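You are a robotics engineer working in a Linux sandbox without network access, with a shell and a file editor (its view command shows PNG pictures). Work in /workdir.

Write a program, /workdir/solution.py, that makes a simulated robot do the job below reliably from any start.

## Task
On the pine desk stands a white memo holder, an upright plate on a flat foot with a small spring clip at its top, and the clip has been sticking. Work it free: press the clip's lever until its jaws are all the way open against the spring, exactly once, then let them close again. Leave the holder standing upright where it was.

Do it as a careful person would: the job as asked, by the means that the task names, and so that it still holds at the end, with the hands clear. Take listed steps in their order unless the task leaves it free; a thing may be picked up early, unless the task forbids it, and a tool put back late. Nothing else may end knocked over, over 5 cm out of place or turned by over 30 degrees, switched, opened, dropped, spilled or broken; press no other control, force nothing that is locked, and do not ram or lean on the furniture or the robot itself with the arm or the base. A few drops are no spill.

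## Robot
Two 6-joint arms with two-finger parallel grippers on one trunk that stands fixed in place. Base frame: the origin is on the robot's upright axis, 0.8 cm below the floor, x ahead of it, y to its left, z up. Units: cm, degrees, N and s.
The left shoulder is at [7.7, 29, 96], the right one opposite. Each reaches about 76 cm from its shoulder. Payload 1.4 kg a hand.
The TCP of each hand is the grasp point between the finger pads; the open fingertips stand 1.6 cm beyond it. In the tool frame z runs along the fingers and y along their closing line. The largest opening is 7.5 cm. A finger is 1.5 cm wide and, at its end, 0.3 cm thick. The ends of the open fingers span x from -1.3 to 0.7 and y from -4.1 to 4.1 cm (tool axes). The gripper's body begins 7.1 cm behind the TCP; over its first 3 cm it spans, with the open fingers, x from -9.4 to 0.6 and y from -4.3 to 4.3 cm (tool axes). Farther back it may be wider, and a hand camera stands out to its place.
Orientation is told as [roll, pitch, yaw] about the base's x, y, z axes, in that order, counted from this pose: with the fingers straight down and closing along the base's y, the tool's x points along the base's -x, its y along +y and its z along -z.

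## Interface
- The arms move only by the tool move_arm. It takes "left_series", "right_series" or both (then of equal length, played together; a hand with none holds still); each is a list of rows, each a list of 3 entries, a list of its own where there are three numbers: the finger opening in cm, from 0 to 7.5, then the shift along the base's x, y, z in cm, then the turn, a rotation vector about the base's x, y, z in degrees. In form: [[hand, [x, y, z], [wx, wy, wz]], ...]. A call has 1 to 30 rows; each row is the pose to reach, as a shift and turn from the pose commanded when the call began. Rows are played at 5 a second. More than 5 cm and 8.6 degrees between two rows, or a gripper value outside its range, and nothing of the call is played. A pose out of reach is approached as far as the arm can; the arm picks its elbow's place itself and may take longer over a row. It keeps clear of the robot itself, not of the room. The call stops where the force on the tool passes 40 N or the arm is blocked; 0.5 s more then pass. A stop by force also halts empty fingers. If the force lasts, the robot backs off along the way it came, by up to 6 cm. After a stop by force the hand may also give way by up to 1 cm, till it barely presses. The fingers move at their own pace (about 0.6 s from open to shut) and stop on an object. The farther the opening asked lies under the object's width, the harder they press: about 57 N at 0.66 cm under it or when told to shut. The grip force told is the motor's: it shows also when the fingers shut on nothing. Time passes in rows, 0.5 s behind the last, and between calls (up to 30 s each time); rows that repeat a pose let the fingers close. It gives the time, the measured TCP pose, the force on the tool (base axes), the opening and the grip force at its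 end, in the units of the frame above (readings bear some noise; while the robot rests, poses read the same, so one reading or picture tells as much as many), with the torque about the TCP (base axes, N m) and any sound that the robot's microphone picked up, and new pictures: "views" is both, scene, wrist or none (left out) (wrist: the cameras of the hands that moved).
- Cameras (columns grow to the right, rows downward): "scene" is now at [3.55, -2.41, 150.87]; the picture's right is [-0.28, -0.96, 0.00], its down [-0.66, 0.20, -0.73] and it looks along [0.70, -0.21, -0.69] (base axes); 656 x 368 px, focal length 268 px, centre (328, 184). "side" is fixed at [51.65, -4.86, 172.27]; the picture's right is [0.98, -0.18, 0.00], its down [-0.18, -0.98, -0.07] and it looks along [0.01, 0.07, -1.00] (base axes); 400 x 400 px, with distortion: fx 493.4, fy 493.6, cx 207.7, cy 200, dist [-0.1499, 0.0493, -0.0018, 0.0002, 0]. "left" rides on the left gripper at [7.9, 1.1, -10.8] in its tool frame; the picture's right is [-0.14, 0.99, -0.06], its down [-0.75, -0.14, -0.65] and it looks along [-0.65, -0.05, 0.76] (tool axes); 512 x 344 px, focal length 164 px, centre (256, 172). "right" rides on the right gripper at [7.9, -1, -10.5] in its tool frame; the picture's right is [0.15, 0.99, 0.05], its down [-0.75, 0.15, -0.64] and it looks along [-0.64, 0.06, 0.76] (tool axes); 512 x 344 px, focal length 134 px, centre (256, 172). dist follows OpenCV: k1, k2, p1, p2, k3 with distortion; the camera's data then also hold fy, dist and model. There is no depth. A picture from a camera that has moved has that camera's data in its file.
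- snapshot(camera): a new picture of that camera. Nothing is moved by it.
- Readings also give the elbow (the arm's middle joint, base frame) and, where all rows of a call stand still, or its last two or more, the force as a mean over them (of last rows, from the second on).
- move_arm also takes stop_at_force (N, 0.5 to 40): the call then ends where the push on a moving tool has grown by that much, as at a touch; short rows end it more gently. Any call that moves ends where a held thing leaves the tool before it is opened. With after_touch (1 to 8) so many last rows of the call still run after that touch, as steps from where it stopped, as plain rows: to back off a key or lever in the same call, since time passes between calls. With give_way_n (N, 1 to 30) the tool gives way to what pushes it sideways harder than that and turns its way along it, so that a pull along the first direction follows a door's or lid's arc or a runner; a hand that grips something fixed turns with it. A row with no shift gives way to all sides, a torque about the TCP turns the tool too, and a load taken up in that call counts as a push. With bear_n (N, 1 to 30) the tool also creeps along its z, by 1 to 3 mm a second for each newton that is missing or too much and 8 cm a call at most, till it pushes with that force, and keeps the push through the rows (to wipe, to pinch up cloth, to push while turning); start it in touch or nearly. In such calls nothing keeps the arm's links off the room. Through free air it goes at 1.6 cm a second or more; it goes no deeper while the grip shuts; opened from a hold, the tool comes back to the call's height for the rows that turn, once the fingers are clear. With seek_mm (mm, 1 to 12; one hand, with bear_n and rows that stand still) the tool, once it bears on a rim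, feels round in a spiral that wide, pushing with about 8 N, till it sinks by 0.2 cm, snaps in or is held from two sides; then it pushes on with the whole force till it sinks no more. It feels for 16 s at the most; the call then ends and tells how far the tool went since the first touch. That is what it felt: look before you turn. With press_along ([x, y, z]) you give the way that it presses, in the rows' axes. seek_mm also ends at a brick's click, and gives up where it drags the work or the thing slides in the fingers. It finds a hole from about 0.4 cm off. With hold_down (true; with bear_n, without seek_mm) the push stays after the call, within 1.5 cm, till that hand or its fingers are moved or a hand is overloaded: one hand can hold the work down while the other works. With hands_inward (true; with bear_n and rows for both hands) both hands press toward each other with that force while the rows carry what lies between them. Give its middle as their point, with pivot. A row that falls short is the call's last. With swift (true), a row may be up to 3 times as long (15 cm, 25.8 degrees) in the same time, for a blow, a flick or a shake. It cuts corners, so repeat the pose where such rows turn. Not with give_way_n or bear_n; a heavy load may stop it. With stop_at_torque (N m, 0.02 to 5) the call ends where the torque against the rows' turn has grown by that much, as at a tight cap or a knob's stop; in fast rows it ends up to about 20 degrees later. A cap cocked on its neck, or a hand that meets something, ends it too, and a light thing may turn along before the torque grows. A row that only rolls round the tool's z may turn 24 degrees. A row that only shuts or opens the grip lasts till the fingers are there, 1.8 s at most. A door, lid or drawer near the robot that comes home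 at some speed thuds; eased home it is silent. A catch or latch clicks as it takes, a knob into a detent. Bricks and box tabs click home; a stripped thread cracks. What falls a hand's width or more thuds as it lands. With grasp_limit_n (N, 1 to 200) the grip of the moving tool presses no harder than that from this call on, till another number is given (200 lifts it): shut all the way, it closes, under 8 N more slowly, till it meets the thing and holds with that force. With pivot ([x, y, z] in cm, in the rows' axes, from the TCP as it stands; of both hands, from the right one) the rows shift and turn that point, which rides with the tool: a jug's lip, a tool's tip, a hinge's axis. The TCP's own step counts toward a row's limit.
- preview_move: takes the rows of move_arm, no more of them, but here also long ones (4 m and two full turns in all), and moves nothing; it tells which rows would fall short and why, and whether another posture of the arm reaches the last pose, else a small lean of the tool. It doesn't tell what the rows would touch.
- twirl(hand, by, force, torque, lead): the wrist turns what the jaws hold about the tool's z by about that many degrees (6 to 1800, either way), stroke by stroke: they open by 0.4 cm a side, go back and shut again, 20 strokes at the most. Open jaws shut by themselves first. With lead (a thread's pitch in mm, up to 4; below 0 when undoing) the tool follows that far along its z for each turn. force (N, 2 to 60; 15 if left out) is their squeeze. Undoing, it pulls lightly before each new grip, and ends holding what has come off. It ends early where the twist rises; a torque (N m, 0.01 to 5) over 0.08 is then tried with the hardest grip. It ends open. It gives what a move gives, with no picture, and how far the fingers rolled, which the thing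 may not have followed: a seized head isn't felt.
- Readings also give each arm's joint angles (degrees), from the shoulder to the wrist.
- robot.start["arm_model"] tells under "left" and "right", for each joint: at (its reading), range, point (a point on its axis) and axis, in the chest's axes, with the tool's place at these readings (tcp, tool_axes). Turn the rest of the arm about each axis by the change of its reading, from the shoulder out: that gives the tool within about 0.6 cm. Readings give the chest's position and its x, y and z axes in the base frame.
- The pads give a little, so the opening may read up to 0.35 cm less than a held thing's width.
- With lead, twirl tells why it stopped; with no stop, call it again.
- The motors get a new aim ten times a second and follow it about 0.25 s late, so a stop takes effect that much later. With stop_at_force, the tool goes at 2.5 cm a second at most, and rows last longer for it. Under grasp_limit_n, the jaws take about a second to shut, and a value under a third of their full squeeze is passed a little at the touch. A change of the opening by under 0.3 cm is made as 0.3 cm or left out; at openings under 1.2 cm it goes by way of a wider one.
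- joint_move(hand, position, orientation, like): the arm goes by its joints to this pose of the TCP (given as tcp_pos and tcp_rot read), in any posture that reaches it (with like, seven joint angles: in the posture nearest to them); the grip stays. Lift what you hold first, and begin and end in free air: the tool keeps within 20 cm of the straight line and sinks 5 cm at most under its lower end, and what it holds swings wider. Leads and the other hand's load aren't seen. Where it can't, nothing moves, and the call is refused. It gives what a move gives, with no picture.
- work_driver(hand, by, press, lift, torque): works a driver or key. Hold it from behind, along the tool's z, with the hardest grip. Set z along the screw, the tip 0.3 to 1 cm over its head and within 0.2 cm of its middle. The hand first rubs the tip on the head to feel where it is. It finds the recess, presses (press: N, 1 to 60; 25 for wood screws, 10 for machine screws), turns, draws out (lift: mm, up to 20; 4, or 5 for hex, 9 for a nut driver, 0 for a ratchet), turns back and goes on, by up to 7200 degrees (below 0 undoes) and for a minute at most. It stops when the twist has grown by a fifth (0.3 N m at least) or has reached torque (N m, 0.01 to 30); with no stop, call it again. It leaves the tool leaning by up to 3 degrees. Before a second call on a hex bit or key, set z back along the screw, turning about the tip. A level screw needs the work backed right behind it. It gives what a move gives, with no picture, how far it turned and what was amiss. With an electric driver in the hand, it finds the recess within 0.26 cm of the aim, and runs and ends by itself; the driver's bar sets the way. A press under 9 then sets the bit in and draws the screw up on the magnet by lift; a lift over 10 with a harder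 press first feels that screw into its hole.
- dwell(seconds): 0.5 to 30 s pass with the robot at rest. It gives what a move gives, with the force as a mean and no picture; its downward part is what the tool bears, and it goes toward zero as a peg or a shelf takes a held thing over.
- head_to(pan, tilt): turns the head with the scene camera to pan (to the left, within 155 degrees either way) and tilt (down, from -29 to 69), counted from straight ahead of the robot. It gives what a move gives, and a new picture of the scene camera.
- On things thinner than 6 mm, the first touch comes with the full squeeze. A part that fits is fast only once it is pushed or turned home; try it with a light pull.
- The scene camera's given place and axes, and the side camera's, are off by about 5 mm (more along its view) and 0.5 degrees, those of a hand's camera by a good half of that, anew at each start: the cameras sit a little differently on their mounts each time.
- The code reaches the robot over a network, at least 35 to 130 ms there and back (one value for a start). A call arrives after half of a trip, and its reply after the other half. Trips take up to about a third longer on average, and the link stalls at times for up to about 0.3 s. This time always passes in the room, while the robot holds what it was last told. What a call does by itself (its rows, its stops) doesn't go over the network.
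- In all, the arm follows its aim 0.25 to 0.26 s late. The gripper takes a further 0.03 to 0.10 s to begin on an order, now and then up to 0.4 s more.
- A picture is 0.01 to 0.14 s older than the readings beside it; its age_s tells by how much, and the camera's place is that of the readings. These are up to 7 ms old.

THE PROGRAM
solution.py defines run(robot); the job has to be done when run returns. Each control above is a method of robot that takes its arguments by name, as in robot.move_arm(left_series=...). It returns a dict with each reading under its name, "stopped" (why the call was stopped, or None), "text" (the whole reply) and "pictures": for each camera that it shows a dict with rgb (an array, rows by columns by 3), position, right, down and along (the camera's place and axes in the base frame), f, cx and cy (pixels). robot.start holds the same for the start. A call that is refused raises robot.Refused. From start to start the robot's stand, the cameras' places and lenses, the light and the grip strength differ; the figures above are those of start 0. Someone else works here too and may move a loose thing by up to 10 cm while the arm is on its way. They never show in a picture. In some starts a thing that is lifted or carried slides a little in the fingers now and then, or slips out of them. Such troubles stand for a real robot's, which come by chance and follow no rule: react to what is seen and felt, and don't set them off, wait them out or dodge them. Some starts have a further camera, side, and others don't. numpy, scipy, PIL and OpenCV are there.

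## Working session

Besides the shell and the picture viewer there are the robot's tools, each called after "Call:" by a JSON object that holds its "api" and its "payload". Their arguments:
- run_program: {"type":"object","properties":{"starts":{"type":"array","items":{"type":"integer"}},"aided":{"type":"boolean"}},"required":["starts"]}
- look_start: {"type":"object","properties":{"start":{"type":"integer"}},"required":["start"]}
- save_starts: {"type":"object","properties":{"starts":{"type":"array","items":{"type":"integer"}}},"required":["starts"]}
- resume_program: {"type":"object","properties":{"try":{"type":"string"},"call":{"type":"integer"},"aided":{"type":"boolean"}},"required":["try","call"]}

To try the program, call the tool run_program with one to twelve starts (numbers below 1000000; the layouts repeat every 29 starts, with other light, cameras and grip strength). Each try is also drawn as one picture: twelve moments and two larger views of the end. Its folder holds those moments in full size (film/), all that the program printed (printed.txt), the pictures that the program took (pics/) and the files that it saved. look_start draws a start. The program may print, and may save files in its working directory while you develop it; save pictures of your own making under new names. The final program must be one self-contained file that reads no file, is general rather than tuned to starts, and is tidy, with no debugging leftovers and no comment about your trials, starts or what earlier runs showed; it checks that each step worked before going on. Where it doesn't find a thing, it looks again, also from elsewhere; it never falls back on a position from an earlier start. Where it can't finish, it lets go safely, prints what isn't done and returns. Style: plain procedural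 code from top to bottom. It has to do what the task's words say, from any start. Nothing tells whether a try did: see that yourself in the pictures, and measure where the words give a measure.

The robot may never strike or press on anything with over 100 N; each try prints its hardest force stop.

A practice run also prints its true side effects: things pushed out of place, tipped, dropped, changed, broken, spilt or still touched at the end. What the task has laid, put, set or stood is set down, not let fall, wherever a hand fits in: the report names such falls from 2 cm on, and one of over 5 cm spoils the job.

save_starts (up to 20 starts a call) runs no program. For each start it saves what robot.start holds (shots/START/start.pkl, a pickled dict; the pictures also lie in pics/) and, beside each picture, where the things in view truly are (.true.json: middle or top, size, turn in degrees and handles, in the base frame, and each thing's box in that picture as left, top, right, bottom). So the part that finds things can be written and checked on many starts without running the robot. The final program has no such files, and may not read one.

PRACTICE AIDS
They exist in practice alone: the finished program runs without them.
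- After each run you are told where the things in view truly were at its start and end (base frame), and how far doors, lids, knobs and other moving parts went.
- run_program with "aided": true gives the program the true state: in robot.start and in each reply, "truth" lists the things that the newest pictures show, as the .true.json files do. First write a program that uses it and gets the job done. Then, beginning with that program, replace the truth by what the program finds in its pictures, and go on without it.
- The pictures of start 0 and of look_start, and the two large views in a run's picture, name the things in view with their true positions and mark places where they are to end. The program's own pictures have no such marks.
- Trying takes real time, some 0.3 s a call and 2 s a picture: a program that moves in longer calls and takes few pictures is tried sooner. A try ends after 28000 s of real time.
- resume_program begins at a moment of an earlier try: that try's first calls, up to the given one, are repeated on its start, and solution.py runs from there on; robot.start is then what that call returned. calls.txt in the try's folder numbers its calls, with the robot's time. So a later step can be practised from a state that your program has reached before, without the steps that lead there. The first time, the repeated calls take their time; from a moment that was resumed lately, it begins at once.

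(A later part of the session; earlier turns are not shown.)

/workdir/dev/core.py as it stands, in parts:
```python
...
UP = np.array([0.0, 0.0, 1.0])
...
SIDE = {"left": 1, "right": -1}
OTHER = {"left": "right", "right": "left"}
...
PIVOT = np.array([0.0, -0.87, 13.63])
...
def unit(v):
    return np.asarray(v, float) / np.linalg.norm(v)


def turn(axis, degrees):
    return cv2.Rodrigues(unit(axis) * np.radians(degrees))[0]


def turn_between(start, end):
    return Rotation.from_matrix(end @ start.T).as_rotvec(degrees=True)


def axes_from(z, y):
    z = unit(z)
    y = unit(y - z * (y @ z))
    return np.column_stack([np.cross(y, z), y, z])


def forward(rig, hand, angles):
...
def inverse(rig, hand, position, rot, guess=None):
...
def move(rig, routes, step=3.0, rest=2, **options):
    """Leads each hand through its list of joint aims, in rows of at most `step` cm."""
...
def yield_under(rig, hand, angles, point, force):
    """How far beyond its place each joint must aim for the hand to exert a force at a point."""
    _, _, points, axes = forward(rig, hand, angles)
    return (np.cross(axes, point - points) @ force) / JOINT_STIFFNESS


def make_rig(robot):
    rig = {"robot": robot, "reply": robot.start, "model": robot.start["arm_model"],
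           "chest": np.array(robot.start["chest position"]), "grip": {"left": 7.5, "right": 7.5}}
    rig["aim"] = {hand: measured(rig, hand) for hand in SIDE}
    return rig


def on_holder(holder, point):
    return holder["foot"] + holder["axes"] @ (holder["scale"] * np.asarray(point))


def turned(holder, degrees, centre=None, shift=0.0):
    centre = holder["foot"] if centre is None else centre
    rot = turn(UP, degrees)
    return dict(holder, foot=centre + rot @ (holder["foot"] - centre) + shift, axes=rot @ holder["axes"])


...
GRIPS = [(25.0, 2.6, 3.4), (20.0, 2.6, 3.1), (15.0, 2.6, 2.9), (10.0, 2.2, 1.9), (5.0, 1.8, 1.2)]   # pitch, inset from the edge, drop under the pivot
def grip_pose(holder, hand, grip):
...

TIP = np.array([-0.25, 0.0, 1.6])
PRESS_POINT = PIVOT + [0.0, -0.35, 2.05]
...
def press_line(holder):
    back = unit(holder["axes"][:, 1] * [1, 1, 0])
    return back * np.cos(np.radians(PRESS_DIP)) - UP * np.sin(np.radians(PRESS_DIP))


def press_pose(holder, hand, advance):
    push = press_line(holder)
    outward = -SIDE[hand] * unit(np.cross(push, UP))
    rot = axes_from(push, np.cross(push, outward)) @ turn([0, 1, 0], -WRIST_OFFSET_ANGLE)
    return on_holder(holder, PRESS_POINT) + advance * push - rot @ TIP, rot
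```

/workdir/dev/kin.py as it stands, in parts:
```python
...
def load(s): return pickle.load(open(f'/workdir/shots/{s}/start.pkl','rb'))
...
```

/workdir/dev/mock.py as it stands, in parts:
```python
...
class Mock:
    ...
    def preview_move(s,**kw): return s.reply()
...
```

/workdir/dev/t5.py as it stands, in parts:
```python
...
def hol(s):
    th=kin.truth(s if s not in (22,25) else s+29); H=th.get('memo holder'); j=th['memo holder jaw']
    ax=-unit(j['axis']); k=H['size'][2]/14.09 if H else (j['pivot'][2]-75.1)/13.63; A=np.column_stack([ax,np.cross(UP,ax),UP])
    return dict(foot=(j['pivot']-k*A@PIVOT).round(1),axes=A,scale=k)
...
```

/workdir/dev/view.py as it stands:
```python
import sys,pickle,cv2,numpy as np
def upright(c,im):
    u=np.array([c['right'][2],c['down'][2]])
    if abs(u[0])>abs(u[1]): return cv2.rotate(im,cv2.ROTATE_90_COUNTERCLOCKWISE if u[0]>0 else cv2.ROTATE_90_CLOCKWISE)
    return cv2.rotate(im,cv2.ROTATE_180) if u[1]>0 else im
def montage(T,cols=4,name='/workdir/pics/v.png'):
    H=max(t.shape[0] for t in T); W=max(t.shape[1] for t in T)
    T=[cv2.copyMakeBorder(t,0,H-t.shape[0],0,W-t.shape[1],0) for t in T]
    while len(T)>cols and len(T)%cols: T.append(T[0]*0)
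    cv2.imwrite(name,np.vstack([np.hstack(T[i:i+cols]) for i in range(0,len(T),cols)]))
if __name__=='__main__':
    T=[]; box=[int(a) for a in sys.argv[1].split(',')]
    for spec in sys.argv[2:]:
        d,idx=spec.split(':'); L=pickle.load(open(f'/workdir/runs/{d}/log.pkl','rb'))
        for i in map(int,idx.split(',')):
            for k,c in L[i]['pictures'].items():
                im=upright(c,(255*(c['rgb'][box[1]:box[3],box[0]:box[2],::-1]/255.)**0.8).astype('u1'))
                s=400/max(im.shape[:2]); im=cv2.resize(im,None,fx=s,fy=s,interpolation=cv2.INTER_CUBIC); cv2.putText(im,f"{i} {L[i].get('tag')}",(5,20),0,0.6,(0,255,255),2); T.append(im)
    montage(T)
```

```bash
cd /workdir/dev; cat > e7.py <<'E'
import pickle,collections,re
READY=np.array([0.,-18,122,32,76,-14])
def run(robot):
    np.set_printoptions(suppress=True,precision=1)
    rig=make_rig(robot); A,B='left','right'
    rig['grip']={A:0.,B:0.}
    move(rig,{h:[READY] for h in SIDE},step=3.8)
    out=[]
    for pos in ((65,0),(70,-8),(69,12),(73,0)):
      for gi in (0,3):
        for phi in (-12,0,12):
          line=f'{pos} g{gi} phi{phi:3d}:'
          for yaw in range(-70,-19,10):
            w=dict(foot=np.array([*pos,75.2]),axes=turn(UP,yaw),scale=1.0); point=on_holder(w,PRESS_POINT); push=press_line(w)
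            qa=inverse(rig,A,*grip_pose(w,A,GRIPS[gi])); qb=inverse(rig,B,*press_pose(turned(w,phi,point),B,2.0))
            if qa is None or qb is None: line+='   . '; continue
            S={}
            for h,q,sg in ((A,qa,-1),(B,qb,1)):
                p0,r0=forward(rig,h,rig['aim'][h])[:2]; rows=[]
                for F in range(0,40,2):
                    p,r=forward(rig,h,q+yield_under(rig,h,q,point,sg*F*push))[:2]; rows.append([0.,(p-p0).tolist(),turn_between(r0,r).tolist()])
                S[h+'_series']=rows
            t=robot.preview_move(**S)['text']; m=re.findall(r'(\w+) hand would fall short.*?\(row (\d+): ([^;]*)',t); out.append(t)
            if m:
                b=min(m,key=lambda x:int(x[1])); line+=f' {2*int(b[1])-4:2d}{b[0][0]}'+('o' if 'other' in b[2] else 's' if 'stretch' in b[2] else '?')
            else: line+=' 38  '
          print(line)
    pickle.dump(out,open('log.pkl','wb'))
E
cat core.py plan.py e7.py > ../solution.py; python mock.py 5 | tail -1 | cut -c1-200
```

```text
ok 5 104 calls 22 rows
```

Call:
{"api": "run_program", "payload": {"starts": [5], "aided": true}}

```text
start 5: the program ran to its end; ended at 15 s after 104 calls; force stops 0; side effects: none; picture: runs/014_start5/film.png
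truly, at the start (base frame, cm): memo holder jaw middle [68.7, -3.9, 88.7], turned to -0.0 degrees (shut 0.0, open 25.0); blue phone stand back rest middle [59.5, -32.7, 80.3], turned to 27.0 degrees (shut 10.0, open 84.0); blue phone stand middle [59.5, -32.7, 76.3], turned -134.0 degrees; memo holder middle [68.5, -3.0, 82.1], turned 11.0 degrees; mouse middle [52.1, -45.0, 77.7], turned -111.0 degrees; mouse pad middle [51.4, -44.2, 75.8], turned -136.0 degrees
truly, at the end (base frame, cm): memo holder jaw middle [68.7, -3.9, 88.7], turned to -0.0 degrees (shut 0.0, open 25.0); blue phone stand back rest middle [59.5, -32.7, 80.3], turned to 27.0 degrees (shut 10.0, open 84.0); mouse middle [52.1, -45.0, 77.7], turned -111.0 degrees; blue phone stand middle [59.5, -32.7, 76.3], turned -134.0 degrees; mouse left button middle [55.1, -44.9, 78.6], slid to -0.0 (shut 0.0, open 0.2); mouse pad middle [51.4, -44.2, 75.8], turned -136.0 degrees; mouse right button middle [54.3, -47.0, 78.6], slid to -0.0 (shut 0.0, open 0.2); answering machine page key middle [65.6, -40.2, 79.1], slid to -0.0 (shut 0.0, open 0.2); address book middle [37.7, -55.9, 76.2], turned -131.0 degrees; pine desk right first drawer middle [39.8, -40.1, 64.5], slid to 0.0 (shut 0.0, open 40.0); keyboard number pad three key middle [70.5, -28.9, 77.6], slid to -0.0 (shut 0.0, open 0.3); answering machine play key middle [70.0, -37.3, 79.1], slid to -0.0 (shut 0.0, open 0.2); cordless phone middle [71.3, -43.9, 84.6], turned -146.0 degrees; keyboard number pad two key middle [71.9, -27.6, 77.6], slid to -0.0 (shut 0.0, open 0.3); keyboard number pad six key middle [71.8, -30.3, 77.6], slid to -0.0 (shut 0.0, open 0.3); keyboard number pad zero key middle [71.9, -24.9, 77.6], slid to -0.0 (shut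 0.0, open 0.3)
truly, parts that move: memo holder jaw turns from 0 (shut) to 25 (open) degrees: -0 at the start, -0 to -0 on the way, -0 at the end; blue phone stand back rest turns from 10 (shut) to 84 (open) degrees: 27 at the start, 27 to 27 on the way, 27 at the end; pine desk right first drawer slides from 0 (shut) to 400 (open) mm: 0 at the start, 0 to 0 on the way, 0 at the end; keyboard number pad three key slides from 0 (shut) to 3 (open) mm: -0 at the start, -0 to -0 on the way, -0 at the end; answering machine play key slides from 0 (shut) to 2 (open) mm: -0 at the start, -0 to -0 on the way, -0 at the end; keyboard number pad two key slides from 0 (shut) to 3 (open) mm: -0 at the start, -0 to -0 on the way, -0 at the end; keyboard number pad six key slides from 0 (shut) to 3 (open) mm: -0 at the start, -0 to -0 on the way, -0 at the end; keyboard number pad zero key slides from 0 (shut) to 3 (open) mm: -0 at the start, -0 to -0 on the way, -0 at the end
(65, 0) g0 phi-12: 20lo 16lo 14lo 38   12lo 12lo
(65, 0) g0 phi  0: 22lo 20lo 18lo 16lo 14lo 12lo
(65, 0) g0 phi 12: 28lo 24lo 22lo 38   18lo   . 
(65, 0) g3 phi-12: 22lo 18lo 16lo 38   12lo 12lo
(65, 0) g3 phi  0: 24lo 22lo 18lo 16lo 14lo 38  
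(65, 0) g3 phi 12: 28l? 38   26lo 22lo 38     . 
(70, -8) g0 phi-12:   .    .  12lo 10lo 38   10lo
(70, -8) g0 phi  0:   .    .  14lo 12lo 10lo   . 
(70, -8) g0 phi 12:   .    .  16lo 14lo   .    . 
(70, -8) g3 phi-12:   .  14lo 12lo 12lo 38   10lo
(70, -8) g3 phi  0:   .  16lo 14lo 12lo 10lo   . 
(70, -8) g3 phi 12:   .  18lo 38   16lo   .    . 
(69, 12) g0 phi-12:   .  22lo 38   14lo 12ro 12lo
(69, 12) g0 phi  0:   .  24lo 38   18lo 14lo   . 
(69, 12) g0 phi 12:   .  26lo 22lo 18lo   .    . 
(69, 12) g3 phi-12: 18l? 22lo 20lo 16lo 14lo 12lo
(69, 12) g3 phi  0: 18l? 24lo 20lo 16lo 38     . 
(69, 12) g3 phi 12: 18l? 26l? 30lo 20lo   .    . 
(73, 0) g0 phi-12:   .    .  12lo 10ro 38   10lo
(73, 0) g0 phi  0:   .    .  14lo 12lo 12lo   . 
(73, 0) g0 phi 12:   .    .  16lo 14lo   .    . 
(73, 0) g3 phi-12:   .  16lo 38   38   10lo 10lo
(73, 0) g3 phi  0:   .  18lo 14lo 12lo 10lo   . 
(73, 0) g3 phi 12:   .  20lo 38   38     .    .
```

```bash
cd /workdir/dev; python - <<'E'
import pickle,collections,re
out=pickle.load(open('/workdir/runs/014_start5/log.pkl','rb'))
c=collections.Counter(re.sub(r'[-\d.]+(, [-\d.]+)*','#',t)[:330] for t in out)
for k,v in c.most_common(8): print(v,k.replace('\n',' | '))
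L,aim,meas=pickle.load(open('/workdir/runs/013_start5/log.pkl','rb'))
for dz,dy,t in L:
    m=re.search(r'\(row (\d+): ([^;]*)',t); print(f"{(int(m[1])-13) if m and 'other' in m[2] else '-':>4}",end='\n' if dy==-20 else '')
E
```

```text
44 left hand would fall short: row # (row #: the arm would meet the other arm; short by # cm and # degrees; another posture of the arm reaches the last pose) | right hand would fall short: row # (row #: the arm would meet the other arm; short by # cm and # degrees; another posture of the arm reaches the last pose)
25 left hand would fall short: row # (row #: the arm would meet the other arm; short by # cm and # degrees; another posture of the arm reaches the last pose)
17 every row is in reach
12 left hand would fall short: row # (row #: the arm would meet the other arm; short by # cm and # degrees; no clear posture reaches the last pose from here; it does with the tool turned by [#] degrees about the base axes)
5 left hand would fall short: row # (row #: joint # at its end (# is at the shoulder); short by # cm and # degrees; no clear posture reaches the last pose from here; it does with the tool turned by [#] degrees about the base axes)
  14  12   6   4   5   4
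   -  11   7   6   2  -2
   -   -   7   6   2  -3
   -   -   -   7   2  -3
   -   -   -   7   0  -3
```

```bash
cd /workdir/dev; cat > e7.py <<'E'
import pickle,collections,re
READY=np.array([0.,-18,122,32,76,-14])
def run(robot):
    np.set_printoptions(suppress=True,precision=1)
    rig=make_rig(robot); A,B='left','right'
    rig['grip']={A:0.,B:0.}
    move(rig,{h:[READY] for h in SIDE},step=3.8)
    out=[]
    for pos in ((70,-8),(69,12)):
      for gi in (0,3):
        for phi,down in ((0,0),(0,0.4),(0,0.8),(12,0),(12,0.4),(12,0.8),(24,0.4)):
          line=f'{pos} g{gi} phi{phi:3d} {down:.1f}:'
          for yaw in range(-60,-29,10):
            w=dict(foot=np.array([*pos,75.2]),axes=turn(UP,yaw),scale=1.0); point=on_holder(w,PRESS_POINT); push=press_line(w)
            qa=inverse(rig,A,*grip_pose(w,A,GRIPS[gi])); qb=inverse(rig,B,*press_pose(turned(w,phi,point),B,2.0))
            if qa is None or qb is None: line+='   . '; continue
            S={}
            for h,q in ((A,qa),(B,qb)):
                p0,r0=forward(rig,h,rig['aim'][h])[:2]; rows=[]
                y=yield_under(rig,h,q,point,push) if h==B else yield_under(rig,h,q,point,-push*[1,1,0])+yield_under(rig,h,q,forward(rig,h,q)[0],-down*UP)
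                path=list(np.linspace(rig['aim'][h],q,9)[1:-1])+[q+F*y for F in range(0,40,2)]
                for x in path:
                    p,r=forward(rig,h,x)[:2]; rows.append([0.,(p-p0).tolist(),turn_between(r0,r).tolist()])
                S[h+'_series']=rows
            t=robot.preview_move(**S)['text']; m=re.findall(r'(\w+) hand would fall short.*?\(row (\d+): ([^;]*)',t); out.append(t)
            if m:
                b=min(m,key=lambda x:int(x[1])); line+=f' {2*int(b[1])-18:2d}{b[0][0]}'+('o' if 'other' in b[2] else 's' if 'stretch' in b[2] else '?')
            else: line+=' 38  '
          print(line)
    pickle.dump(out,open('log.pkl','wb'))
E
cat core.py plan.py e7.py > ../solution.py; python mock.py 5 | tail -1 | cut -c1-200
```

```text
ok 5 86 calls 22 rows
```

Call:
{"api": "run_program", "payload": {"starts": [5], "aided": true}}

```text
start 5: the program ran to its end; ended at 12 s after 86 calls; force stops 0; side effects: none; picture: runs/015_start5/film.png
truly, at the start (base frame, cm): memo holder jaw middle [68.7, -3.9, 88.7], turned to -0.0 degrees (shut 0.0, open 25.0); blue phone stand back rest middle [59.5, -32.7, 80.3], turned to 27.0 degrees (shut 10.0, open 84.0); blue phone stand middle [59.5, -32.7, 76.3], turned -134.0 degrees; memo holder middle [68.5, -3.0, 82.1], turned 11.0 degrees; mouse middle [52.1, -45.0, 77.7], turned -111.0 degrees; mouse pad middle [51.4, -44.2, 75.8], turned -136.0 degrees
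truly, at the end (base frame, cm): memo holder jaw middle [68.7, -3.9, 88.7], turned to -0.0 degrees (shut 0.0, open 25.0); blue phone stand back rest middle [59.5, -32.7, 80.3], turned to 27.0 degrees (shut 10.0, open 84.0); mouse middle [52.1, -45.0, 77.7], turned -111.0 degrees; blue phone stand middle [59.5, -32.7, 76.3], turned -134.0 degrees; mouse left button middle [55.1, -44.9, 78.6], slid to -0.0 (shut 0.0, open 0.2); mouse pad middle [51.4, -44.2, 75.8], turned -136.0 degrees; mouse right button middle [54.3, -47.0, 78.6], slid to -0.0 (shut 0.0, open 0.2); answering machine page key middle [65.6, -40.2, 79.1], slid to -0.0 (shut 0.0, open 0.2); address book middle [37.7, -55.9, 76.2], turned -131.0 degrees; pine desk right first drawer middle [39.8, -40.1, 64.5], slid to 0.0 (shut 0.0, open 40.0); keyboard number pad three key middle [70.5, -28.9, 77.6], slid to -0.0 (shut 0.0, open 0.3); answering machine play key middle [70.0, -37.3, 79.1], slid to -0.0 (shut 0.0, open 0.2); cordless phone middle [71.3, -43.9, 84.6], turned -146.0 degrees; keyboard number pad two key middle [71.9, -27.6, 77.6], slid to -0.0 (shut 0.0, open 0.3); keyboard number pad six key middle [71.8, -30.3, 77.6], slid to -0.0 (shut 0.0, open 0.3); keyboard number pad zero key middle [71.9, -24.9, 77.6], slid to -0.0 (shut 0.0, open 0.3)
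truly, parts that move: memo holder jaw turns from 0 (shut) to 25 (open) degrees: -0 at the start, -0 to -0 on the way, -0 at the end; blue phone stand back rest turns from 10 (shut) to 84 (open) degrees: 27 at the start, 27 to 27 on the way, 27 at the end; pine desk right first drawer slides from 0 (shut) to 400 (open) mm: 0 at the start, 0 to 0 on the way, 0 at the end; keyboard number pad three key slides from 0 (shut) to 3 (open) mm: -0 at the start, -0 to -0 on the way, -0 at the end; answering machine play key slides from 0 (shut) to 2 (open) mm: -0 at the start, -0 to -0 on the way, -0 at the end; keyboard number pad two key slides from 0 (shut) to 3 (open) mm: -0 at the start, -0 to -0 on the way, -0 at the end; keyboard number pad six key slides from 0 (shut) to 3 (open) mm: -0 at the start, -0 to -0 on the way, -0 at the end; keyboard number pad zero key slides from 0 (shut) to 3 (open) mm: -0 at the start, -0 to -0 on the way, -0 at the end
(70, -8) g0 phi  0 0.0:   .  14lo 38   12lo
(70, -8) g0 phi  0 0.4:   .  12lo 38   38  
(70, -8) g0 phi  0 0.8:   .  12lo 10lo 10lo
(70, -8) g0 phi 12 0.0:   .  18lo 16lo   . 
(70, -8) g0 phi 12 0.4:   .  16lo 38     . 
(70, -8) g0 phi 12 0.8:   .  14lo 38     . 
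(70, -8) g0 phi 24 0.4:   .  18lo   .    . 
(70, -8) g3 phi  0 0.0: 18lo 38   38   14lo
(70, -8) g3 phi  0 0.4: 38   20lo 38   38  
(70, -8) g3 phi  0 0.8: 38   38   38   38  
(70, -8) g3 phi 12 0.0: 24lo 22lo 38     . 
(70, -8) g3 phi 12 0.4: 38   38   38     . 
(70, -8) g3 phi 12 0.8: 38   38   38     . 
(70, -8) g3 phi 24 0.4: 38   38     .    . 
(69, 12) g0 phi  0 0.0: 26lo 22lo 18lo 14lo
(69, 12) g0 phi  0 0.4: 32lo 38   16lo 14lo
(69, 12) g0 phi  0 0.8: 38   38   38   12lo
(69, 12) g0 phi 12 0.0: 36lo 26lo 22lo   . 
(69, 12) g0 phi 12 0.4: 38   26lo 38     . 
(69, 12) g0 phi 12 0.8: 38   38   20lo   . 
(69, 12) g0 phi 24 0.4: 38   30lo   .    . 
(69, 12) g3 phi  0 0.0: 28l? 38   20lo 16ro
(69, 12) g3 phi  0 0.4: 30l? 26lo 20lo 20lo
(69, 12) g3 phi  0 0.8: 34l? 38   38   38  
(69, 12) g3 phi 12 0.0: 28l? 38   38     . 
(69, 12) g3 phi 12 0.4: 30l? 38   28lo   . 
(69, 12) g3 phi 12 0.8: 34l? 38   38     . 
(69, 12) g3 phi 24 0.4: 30l? 38     .    .
```

```bash
cd /workdir/dev; cat > e7.py <<'E'
import pickle,collections,re
READY=np.array([0.,-18,122,32,76,-14])
def pp(w,roll,phi,dip):
    push=turn(UP,phi)@unit(w['axes'][:,1])*np.cos(np.radians(dip))-UP*np.sin(np.radians(dip)); outward=turn(push,roll)@unit(np.cross(push,UP))
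    rot=axes_from(push,np.cross(push,outward))@turn([0,1,0],-12.5)
    return on_holder(w,PRESS_POINT)+2*w['axes'][:,1]-rot@TIP,rot
def run(robot):
    np.set_printoptions(suppress=True,precision=1)
    rig=make_rig(robot); A,B='left','right'
    rig['grip']={A:0.,B:0.}
    move(rig,{h:[READY] for h in SIDE},step=3.8)
    out=[]
    w=dict(foot=np.array([70,-6,75.2]),axes=turn(UP,-48),scale=1.0); point=on_holder(w,PRESS_POINT); push=press_line(w)
    print('roll phi dip | g0 g2 g3 (down 0), g0 g2 g3 (down .5)')
    for roll in (0,45,90):
      for phi,dip in ((0,9),(15,9),(0,20),(0,0)):
          line=f'{roll:2d} {phi:2d} {dip:2d}:'
          for gi,down in ((0,0),(2,0),(3,0),(0,.5),(2,.5),(3,.5)):
            qa=inverse(rig,A,*grip_pose(w,A,GRIPS[gi])); qb=inverse(rig,B,*pp(w,roll,phi,dip))
            if qa is None or qb is None: line+='   . '; continue
            S={}
            for h,q in ((A,qa),(B,qb)):
                p0,r0=forward(rig,h,rig['aim'][h])[:2]; rows=[]
                y=yield_under(rig,h,q,point,push) if h==B else yield_under(rig,h,q,point,-push*[1,1,0])+yield_under(rig,h,q,forward(rig,h,q)[0],-down*UP)
                path=list(np.linspace(rig['aim'][h],q,6)[1:])+[q+F*y for F in (3,6)]+[q+F*y for F in range(8,31)]
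                for x in path:
                    p,r=forward(rig,h,x)[:2]; rows.append([0.,(p-p0).tolist(),turn_between(r0,r).tolist()])
                S[h+'_series']=rows
            t=robot.preview_move(**S)['text']; m=re.findall(r'(\w+) hand would fall short.*?\(row (\d+): ([^;]*)',t); out.append(t)
            if m:
                b=min(m,key=lambda x:int(x[1])); line+=f' {int(b[1])-1:2d}{b[0][0]}'+('o' if 'other' in b[2] else 's' if 'stretch' in b[2] else '?')
            else: line+=' 30  '
          print(line)
    pickle.dump(out,open('log.pkl','wb'))
E
cat core.py plan.py e7.py > ../solution.py; python mock.py 5 | tail -1 | cut -c1-200
```

```text
ok 5 73 calls 22 rows
```

Call:
{"api": "run_program", "payload": {"starts": [5], "aided": true}}

```text
start 5: the program ran to its end; ended at 11 s after 73 calls; force stops 0; side effects: none; picture: runs/016_start5/film.png
truly, at the start (base frame, cm): memo holder jaw middle [68.7, -3.9, 88.7], turned to -0.0 degrees (shut 0.0, open 25.0); blue phone stand back rest middle [59.5, -32.7, 80.3], turned to 27.0 degrees (shut 10.0, open 84.0); blue phone stand middle [59.5, -32.7, 76.3], turned -134.0 degrees; memo holder middle [68.5, -3.0, 82.1], turned 11.0 degrees; mouse middle [52.1, -45.0, 77.7], turned -111.0 degrees; mouse pad middle [51.4, -44.2, 75.8], turned -136.0 degrees
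truly, at the end (base frame, cm): memo holder jaw middle [68.7, -3.9, 88.7], turned to -0.0 degrees (shut 0.0, open 25.0); blue phone stand back rest middle [59.5, -32.7, 80.3], turned to 27.0 degrees (shut 10.0, open 84.0); mouse middle [52.1, -45.0, 77.7], turned -111.0 degrees; blue phone stand middle [59.5, -32.7, 76.3], turned -134.0 degrees; mouse left button middle [55.1, -44.9, 78.6], slid to -0.0 (shut 0.0, open 0.2); mouse pad middle [51.4, -44.2, 75.8], turned -136.0 degrees; mouse right button middle [54.3, -47.0, 78.6], slid to -0.0 (shut 0.0, open 0.2); answering machine page key middle [65.6, -40.2, 79.1], slid to -0.0 (shut 0.0, open 0.2); address book middle [37.7, -55.9, 76.2], turned -131.0 degrees; pine desk right first drawer middle [39.8, -40.1, 64.5], slid to 0.0 (shut 0.0, open 40.0); keyboard number pad three key middle [70.5, -28.9, 77.6], slid to -0.0 (shut 0.0, open 0.3); answering machine play key middle [70.0, -37.3, 79.1], slid to -0.0 (shut 0.0, open 0.2); cordless phone middle [71.3, -43.9, 84.6], turned -146.0 degrees; keyboard number pad two key middle [71.9, -27.6, 77.6], slid to -0.0 (shut 0.0, open 0.3); keyboard number pad six key middle [71.8, -30.3, 77.6], slid to -0.0 (shut 0.0, open 0.3); keyboard number pad zero key middle [71.9, -24.9, 77.6], slid to -0.0 (shut 0.0, open 0.3)
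truly, parts that move: memo holder jaw turns from 0 (shut) to 25 (open) degrees: -0 at the start, -0 to -0 on the way, -0 at the end; blue phone stand back rest turns from 10 (shut) to 84 (open) degrees: 27 at the start, 27 to 27 on the way, 27 at the end; pine desk right first drawer slides from 0 (shut) to 400 (open) mm: 0 at the start, 0 to 0 on the way, 0 at the end; keyboard number pad three key slides from 0 (shut) to 3 (open) mm: -0 at the start, -0 to -0 on the way, -0 at the end; answering machine play key slides from 0 (shut) to 2 (open) mm: -0 at the start, -0 to -0 on the way, -0 at the end; keyboard number pad two key slides from 0 (shut) to 3 (open) mm: -0 at the start, -0 to -0 on the way, -0 at the end; keyboard number pad six key slides from 0 (shut) to 3 (open) mm: -0 at the start, -0 to -0 on the way, -0 at the end; keyboard number pad zero key slides from 0 (shut) to 3 (open) mm: -0 at the start, -0 to -0 on the way, -0 at the end
roll phi dip | g0 g2 g3 (down 0), g0 g2 g3 (down .5)
 0  0  9: 14lo 15lo 30   30   15lo 30  
 0 15  9: 19lo 22lo 24lo 16lo 30   30  
 0  0 20: 13lo 30   30   11lo 30   30  
 0  0  0: 14lo 14lo 14lo 14lo 16lo 20lo
45  0  9: 14lo 30   17lo 12lo 16lo 30  
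45 15  9: 30   30   23lo 18lo 30   30  
45  0 20: 30   20ro 22lo 11lo 30   30  
45  0  0: 14lo 14lo 14lo 14lo 30   30  
90  0  9: 14lo 30   30   30   30   30  
90 15  9: 19lo 21lo 22lo 30   30   30  
90  0 20: 14lo 21lo 30   30   30   30  
90  0  0: 14lo 14lo 14lo 18lo 30   30
```

```bash
cd /workdir/dev; cat > t8.py <<'E'
from t5 import *
import pickle,re
np.set_printoptions(suppress=True,linewidth=170,precision=1)
rig=make_rig(types.SimpleNamespace(start=kin.load(5))); A,B='left','right'
def pp(w,roll,phi,dip):
    push=turn(UP,phi)@unit(w['axes'][:,1])*np.cos(np.radians(dip))-UP*np.sin(np.radians(dip)); outward=turn(push,roll)@unit(np.cross(push,UP))
    rot=axes_from(push,np.cross(push,outward))@turn([0,1,0],-12.5)
    return on_holder(w,PRESS_POINT)+2*w['axes'][:,1]-rot@TIP,rot
D=[]
def add(w,gi,pb,down,t,row2F):
    point=on_holder(w,PRESS_POINT); push=press_line(w)
    qa=inverse(rig,A,*grip_pose(w,A,GRIPS[gi])); qb=inverse(rig,B,*pb)
    if qa is None or qb is None: return
    t=next(t); m=re.findall(r'(\w+) hand would fall short.*?\(row (\d+): ([^;]*)',t)
    ya=yield_under(rig,A,qa,point,-push*[1,1,0])+yield_under(rig,A,qa,forward(rig,A,qa)[0],-down*UP); yb=yield_under(rig,B,qb,point,push)
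    F=None
    if m:
        b=min(m,key=lambda x:int(x[1]))
        if 'other' not in b[2]: return
        F=row2F(int(b[1]))
    D.append((qa,ya,qb,yb,F))
t=iter(pickle.load(open('/workdir/runs/015_start5/log.pkl','rb')))
for pos in ((70,-8),(69,12)):
  for gi in (0,3):
    for phi,down in ((0,0),(0,0.4),(0,0.8),(12,0),(12,0.4),(12,0.8),(24,0.4)):
      for yaw in range(-60,-29,10):
        w=dict(foot=np.array([*pos,75.2]),axes=turn(UP,yaw),scale=1.0); add(w,gi,press_pose(turned(w,phi,on_holder(w,PRESS_POINT)),B,2.0),down,t,lambda r:2*r-17)
t=iter(pickle.load(open('/workdir/runs/016_start5/log.pkl','rb')))
w=dict(foot=np.array([70,-6,75.2]),axes=turn(UP,-48),scale=1.0)
for roll in (0,45,90):
  for phi,dip in ((0,9),(15,9),(0,20),(0,0)):
    for gi,down in ((0,0),(2,0),(3,0),(0,.5),(2,.5),(3,.5)): add(w,gi,pp(w,roll,phi,dip),down,t,lambda r:r-.5)
def line(h,q):
    p,R=forward(rig,h,q)[:2]; return p-16.63*R[:,2]-4.4*R[:,0],R[:,2]
bl=[(line(A,qa+F*ya),line(B,qb+F*yb)) for qa,ya,qb,yb,F in D if F]
res=[]
for a in range(0,14,1):
  for b in range(0,14,1):
    sa=np.linspace(0,a,9)[:,None,None]; sb=np.linspace(0,b,9)[None,:,None]
    d=np.array([np.linalg.norm(x[0]+sa*x[1]-y[0]-sb*y[1],axis=2).min() for x,y in bl]); res.append((d.std(),a,b,d.mean(),d.min(),d.max()))
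for r in sorted(res)[:6]: print(np.round(r,2).tolist())
_,a,b,*_=min(res); sa=np.linspace(0,a,9)[:,None,None]; sb=np.linspace(0,b,9)[None,:,None]
def dist(qa,qb):
    x,y=line(A,qa),line(B,qb); return np.linalg.norm(x[0]+sa*x[1]-y[0]-sb*y[1],axis=2).min()
print('unblocked min dist',np.sort([min(dist(qa+F*ya,qb+F*yb) for F in range(8,31,2)) for qa,ya,qb,yb,F in D if not F]))
print(np.sort([dist(qa+F*ya,qb+F*yb) for qa,ya,qb,yb,F in D if F]))
E
python t8.py
```

```text
[1.36, 0.0, 3.0, 15.53, 13.05, 18.71]
[1.36, 0.0, 2.0, 16.17, 13.53, 19.43]
[1.37, 0.0, 1.0, 16.85, 13.9, 20.18]
[1.37, 0.0, 4.0, 14.92, 12.59, 18.01]
[1.38, 0.0, 0.0, 17.56, 14.34, 20.95]
[1.38, 0.0, 5.0, 14.36, 11.88, 17.38]
unblocked min dist [ 9.   9.6 10.1 10.2 10.3 10.4 11.1 11.1 12.1 12.4 12.5 12.7 12.9 13.  13.3 13.6 13.6 13.9 14.3 14.3 14.4 15.  15.5 15.6 15.6 15.7 15.8 16.1 16.2 16.3 16.5 16.6 17.1
 17.2 17.4 17.7 17.7 17.8 18.  18.1 18.1 18.2 18.3 18.5 18.5 18.9 19.  19.1 19.2 19.2 19.3 19.5 19.6 19.6 19.9 19.9 20.  20.  20.1 20.2 20.2 20.3 20.5 20.6 20.7 20.8
 21.  21.  21.2 21.2 21.7 21.9 22.3 22.3 22.7 22.7]
[13.1 13.2 13.3 13.4 13.6 13.6 13.9 13.9 13.9 14.  14.  14.  14.1 14.3 14.3 14.3 14.4 14.4 14.4 14.4 14.5 14.6 14.7 14.7 14.8 14.8 14.8 14.8 14.9 15.  15.  15.  15.1
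 15.2 15.2 15.3 15.4 15.4 15.5 15.5 15.6 15.6 15.8 15.9 16.  16.  16.  16.  16.  16.2 16.3 16.4 16.4 16.5 16.5 16.5 16.5 16.7 16.7 16.7 16.8 16.8 16.9 16.9 17.1 17.2
 17.5 17.5 17.8 17.9 17.9 18.2 18.7 18.7]
```

```bash
cd /workdir/dev; cat >> t8.py <<'E'
print('----')
def parts(h,q):
    p,R,pts,axs=forward(rig,h,q); W=p-16.63*R[:,2]-4.4*R[:,0]; J4=pts[3]+axs[3]*((W-pts[3])@axs[3]); el=pts[2]
    return p,R,W,J4,el
P=[(parts(A,qa+F*ya),parts(B,qb+F*yb)) for qa,ya,qb,yb,F in D if F]
G=np.array([(x,y,z) for x in np.arange(-10,11,1.) for y in np.arange(-6,7,2.) for z in np.arange(-18,3,1.)])
def seg(X,a,b):
    t=np.clip((X-a)@(b-a)/max((b-a)@(b-a),1e-6),0,1); return np.linalg.norm(X-a-t[:,None]*(b-a),axis=1)
for i,j,nm in ((0,1,'A pt vs B'),(1,0,'B pt vs A')):
    for sn,f in (('W',lambda x:(x[2],x[2])),('W-J4',lambda x:(x[2],x[3])),('housing',lambda x:(x[2],x[2]+6*x[1][:,2])),('W-tcp',lambda x:(x[2],x[0]))):
        d=np.array([seg(pp_[i][0]+G@pp_[i][1].T,*f(pp_[j])) for pp_ in P]); k=np.argmin(d.std(0))
        print(nm,sn,G[k],d[:,k].mean().round(1),d[:,k].std().round(2))
E
python t8.py | sed -n '/----/,$p'
```

```text
----
A pt vs B W [ -7.   0. -18.] 17.9 1.19
A pt vs B W-J4 [ -6.  -2. -18.] 17.8 1.15
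A pt vs B housing [ -6.   0. -18.] 14.3 1.17
A pt vs B W-tcp [ -7.   2. -18.] 13.5 1.2
B pt vs A W [ -8.   2. -16.] 15.2 1.18
B pt vs A W-J4 [ -7.   2. -13.] 13.4 1.2
B pt vs A housing [ -8.   4. -15.] 9.7 1.59
B pt vs A W-tcp [-5.  4.  2.] 11.8 1.66
```

```bash
cd /workdir/dev; python view.py 130,0,390,260 011_start0:1,3,4,5 011_start5:1,3,4,5
```

```text
(no output)
```

View /workdir/pics/v.png

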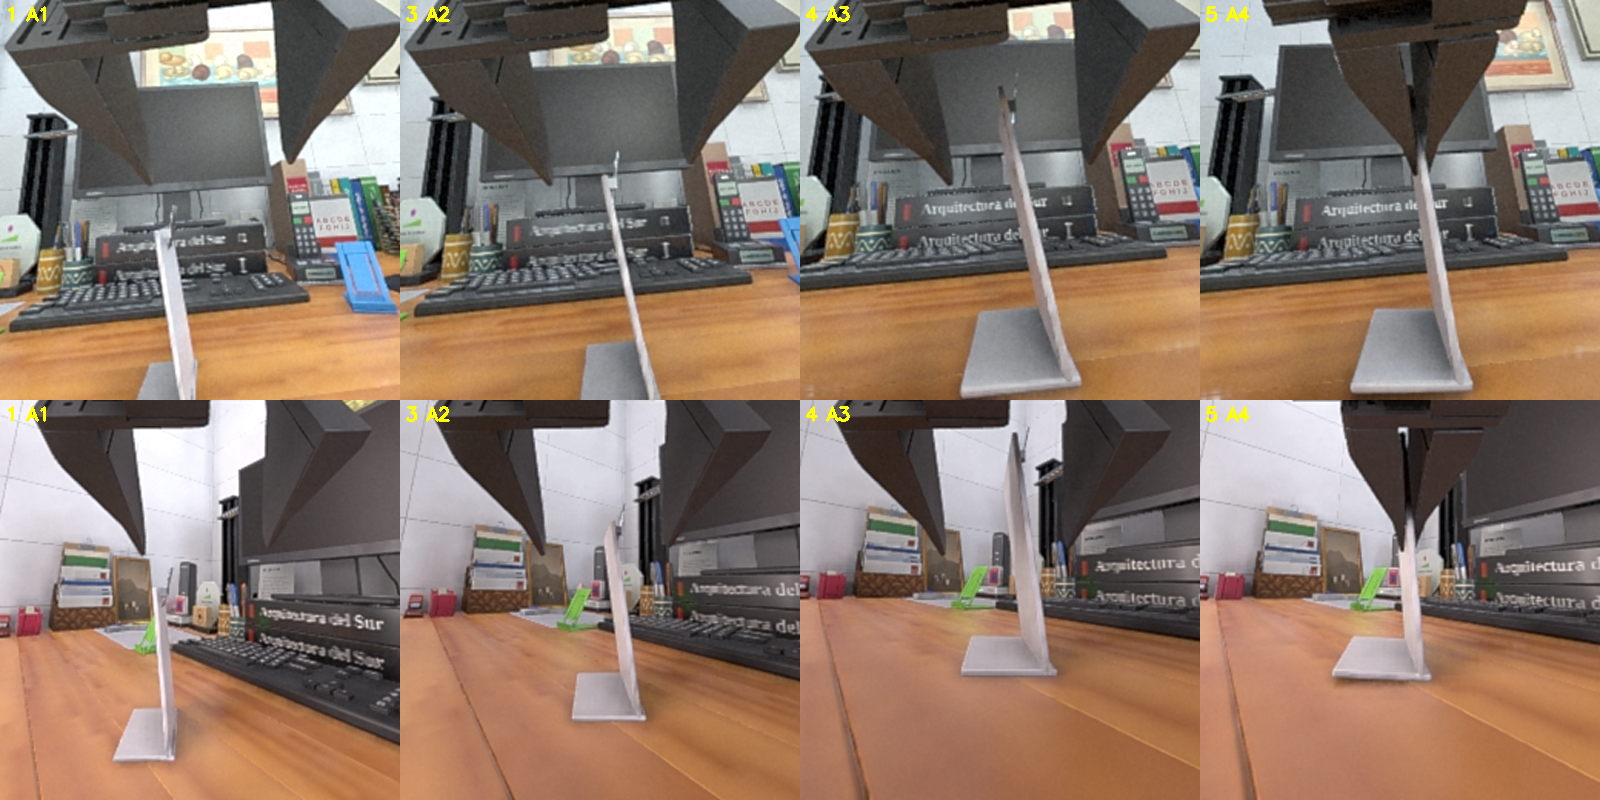

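```bash
cd /workdir/dev; python - <<'E'
s=open('core.py').read()
a=s.index('TIP = np.array')
s=s[:a]+'''TIP = np.array([0.35, 0.0, 1.6])
WRIST = np.array([-4.4, 0.0, -16.6])
PRESS_POINT = PIVOT + [0.0, -0.36, 2.1]
PRESS_DIP = 10.0


def heading(direction, pitch):
    return unit(direction * [1, 1, 0]) * np.cos(np.radians(pitch)) - UP * np.sin(np.radians(pitch))


def press_line(holder):
    return heading(holder["axes"][:, 1], PRESS_DIP)


def press_pose(holder, hand, slant, advance):
    fingers = turn(UP, -SIDE[hand] * slant) @ press_line(holder)
    rot = axes_from(fingers, SIDE[hand] * UP)
    return on_holder(holder, PRESS_POINT) + advance * press_line(holder) - rot @ TIP, rot
'''
open('core.py','w').write(s)
E
cat > plan.py <<'E'


def yaw_of(holder):
    return np.degrees(np.arctan2(holder["axes"][1, 0], holder["axes"][0, 0]))


def skewed_grip_pose(holder, hand, grip, skew):
    return grip_pose(turned(holder, skew, grip_pose(holder, hand, grip)[0]), hand, grip)


def wrist_gap(rig, holder, angles, force):
    """The distance between the wrists' aims while the hands push against each other with this force."""
    wrists = []
    for sign, (hand, q) in zip((-1, 1), angles.items()):
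        push = sign * force * press_line(holder)
        p, r = forward(rig, hand, q + yield_under(rig, hand, q, on_holder(holder, PRESS_POINT), push))[:2]
        wrists.append(p + r @ WRIST)
    return np.linalg.norm(wrists[0] - wrists[1])


def work_place(rig, holder, hand, grip):
    """The least turn and pull of the held holder that leave the other hand reach and room to press the lever."""
    options = []
    for pull in (0, 2, 4, 6):
        for degrees in range(-90, 91, 5):
            place, spare = [turned(holder, degrees - extra, shift=np.array([-pull, 0, 0])) for extra in (0, 4 * SIDE[hand])]
            holding = inverse(rig, hand, *grip_pose(place, hand, grip))
            if holding is None or inverse(rig, hand, *grip_pose(spare, hand, grip), holding) is None:
                continue
            for slant in (30, 25, 20, 15):
                pressing = inverse(rig, OTHER[hand], *press_pose(place, OTHER[hand], slant + 8, 2.5))
                if pressing is not None:
                    pressing = inverse(rig, OTHER[hand], *press_pose(place, OTHER[hand], slant, 1.5), pressing)
                if pressing is not None:
                    gap = wrist_gap(rig, place, {hand: holding, OTHER[hand]: pressing}, 20.0)
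                    options.append((abs(degrees) + 12 * pull + 15 * max(0, 19 - gap), degrees, pull, slant, gap))
                    break
        if options and min(options)[0] < 12 * (pull + 2):
            break
    return min(options)[1:] if options else None


def choose_grip(rig, holder):
    """The hand, the grip and the least skew against the plate with which its edge can be reached."""
    for skew in range(0, 41, 2):
        for grip in GRIPS:
            for hand in SIDE:
                if inverse(rig, hand, *skewed_grip_pose(holder, hand, grip, SIDE[hand] * skew)) is not None:
                    return hand, grip, SIDE[hand] * skew
    return None


def look_pose(rig, holder, hand):
    """Joint angles that hold the hand's camera above and beside the holder, clear of its top."""
    for aside in (25, 40, 10, 55, -20, 70):
        toward = turn(UP, SIDE[hand] * aside) @ holder["axes"][:, 0] * SIDE[hand]
        rot = axes_from(heading(toward, 50), np.cross(UP, toward))
        angles = inverse(rig, hand, holder["foot"] + 21 * UP - 11 * heading(toward, 0), rot)
        if angles is not None:
            return angles
    return None
E
cat > t6.py <<'E'
from t5 import *
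exec(open('plan.py').read())
for s in range(29):
    h=hol(s); t=time.time(); c=choose_grip(rig,h); w=work_place(rig,h,c[0],c[1])
    print(s,round(yaw_of(h)),c[0][0],c[1][0],c[2],np.round(w,1).tolist(),round(yaw_of(h)+w[0]),look_pose(rig,h,c[0]) is not None,round(time.time()-t,1),end=' | ' if s%2==0 else '\n')
print(press_pose(hol(0),'right',27,0)[1].round(2))
E
python t6.py
```

```text
0 -49 l 25.0 0 [0.0, 0.0, 30.0, 19.6] -49 True 0.5 | 1 7 l 25.0 0 [-55.0, 0.0, 30.0, 18.7] -48 True 1.6
2 -59 l 25.0 0 [0.0, 0.0, 30.0, 20.7] -59 True 0.5 | 3 -78 l 10.0 0 [5.0, 0.0, 30.0, 26.9] -73 True 0.5
4 20 l 25.0 0 [-75.0, 0.0, 25.0, 20.0] -55 True 2.6 | 5 10 l 25.0 0 [-70.0, 0.0, 30.0, 19.2] -60 False 1.5
6 -64 l 25.0 0 [0.0, 0.0, 30.0, 22.1] -64 True 0.6 | 7 -30 l 25.0 0 [-15.0, 0.0, 30.0, 19.6] -45 True 0.5
8 -19 l 25.0 0 [-30.0, 0.0, 20.0, 19.4] -49 True 1.4 | 9 -76 l 10.0 0 [5.0, 0.0, 30.0, 24.5] -71 True 0.6
10 -48 l 25.0 0 [-10.0, 0.0, 30.0, 18.9] -58 True 0.5 | 11 6 l 25.0 0 [-45.0, 0.0, 30.0, 19.8] -39 True 1.1
12 -91 l 5.0 18 [20.0, 0.0, 30.0, 24.8] -71 True 1.1 | 13 -41 l 25.0 0 [0.0, 0.0, 30.0, 20.0] -41 True 0.6
14 -65 l 5.0 12 [10.0, 2.0, 25.0, 18.7] -55 False 1.7 | 15 -83 l 10.0 0 [5.0, 0.0, 30.0, 27.9] -78 True 0.5
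16 -68 l 10.0 0 [5.0, 0.0, 30.0, 20.1] -63 False 0.6 | 17 -99 r 20.0 0 [-5.0, 0.0, 30.0, 24.3] -104 True 0.4
18 -73 l 25.0 0 [5.0, 0.0, 30.0, 24.9] -68 True 0.6 | 19 -8 l 25.0 0 [-45.0, 0.0, 30.0, 19.9] -53 True 1.3
20 -68 l 10.0 0 [5.0, 0.0, 30.0, 20.3] -63 False 0.6 | 21 -68 l 5.0 0 [5.0, 0.0, 30.0, 21.7] -63 False 0.6
22 3 l 25.0 0 [-45.0, 0.0, 25.0, 18.7] -42 True 1.5 | 23 13 l 25.0 0 [-65.0, 0.0, 20.0, 19.7] -52 True 2.0
24 -86 l 5.0 20 [20.0, 0.0, 30.0, 24.7] -66 True 1.3 | 25 -27 l 25.0 0 [-20.0, 2.0, 25.0, 16.6] -47 False 1.9
26 -26 l 25.0 0 [-25.0, 2.0, 30.0, 17.5] -51 False 1.4 | 27 9 l 25.0 0 [-65.0, 2.0, 30.0, 18.7] -56 False 2.0
28 -61 l 20.0 0 [5.0, 0.0, 30.0, 19.1] -56 True 0.6 | [[ 0.92 -0.07  0.38]
 [-0.38 -0.16  0.91]
 [ 0.   -0.98 -0.17]]
```

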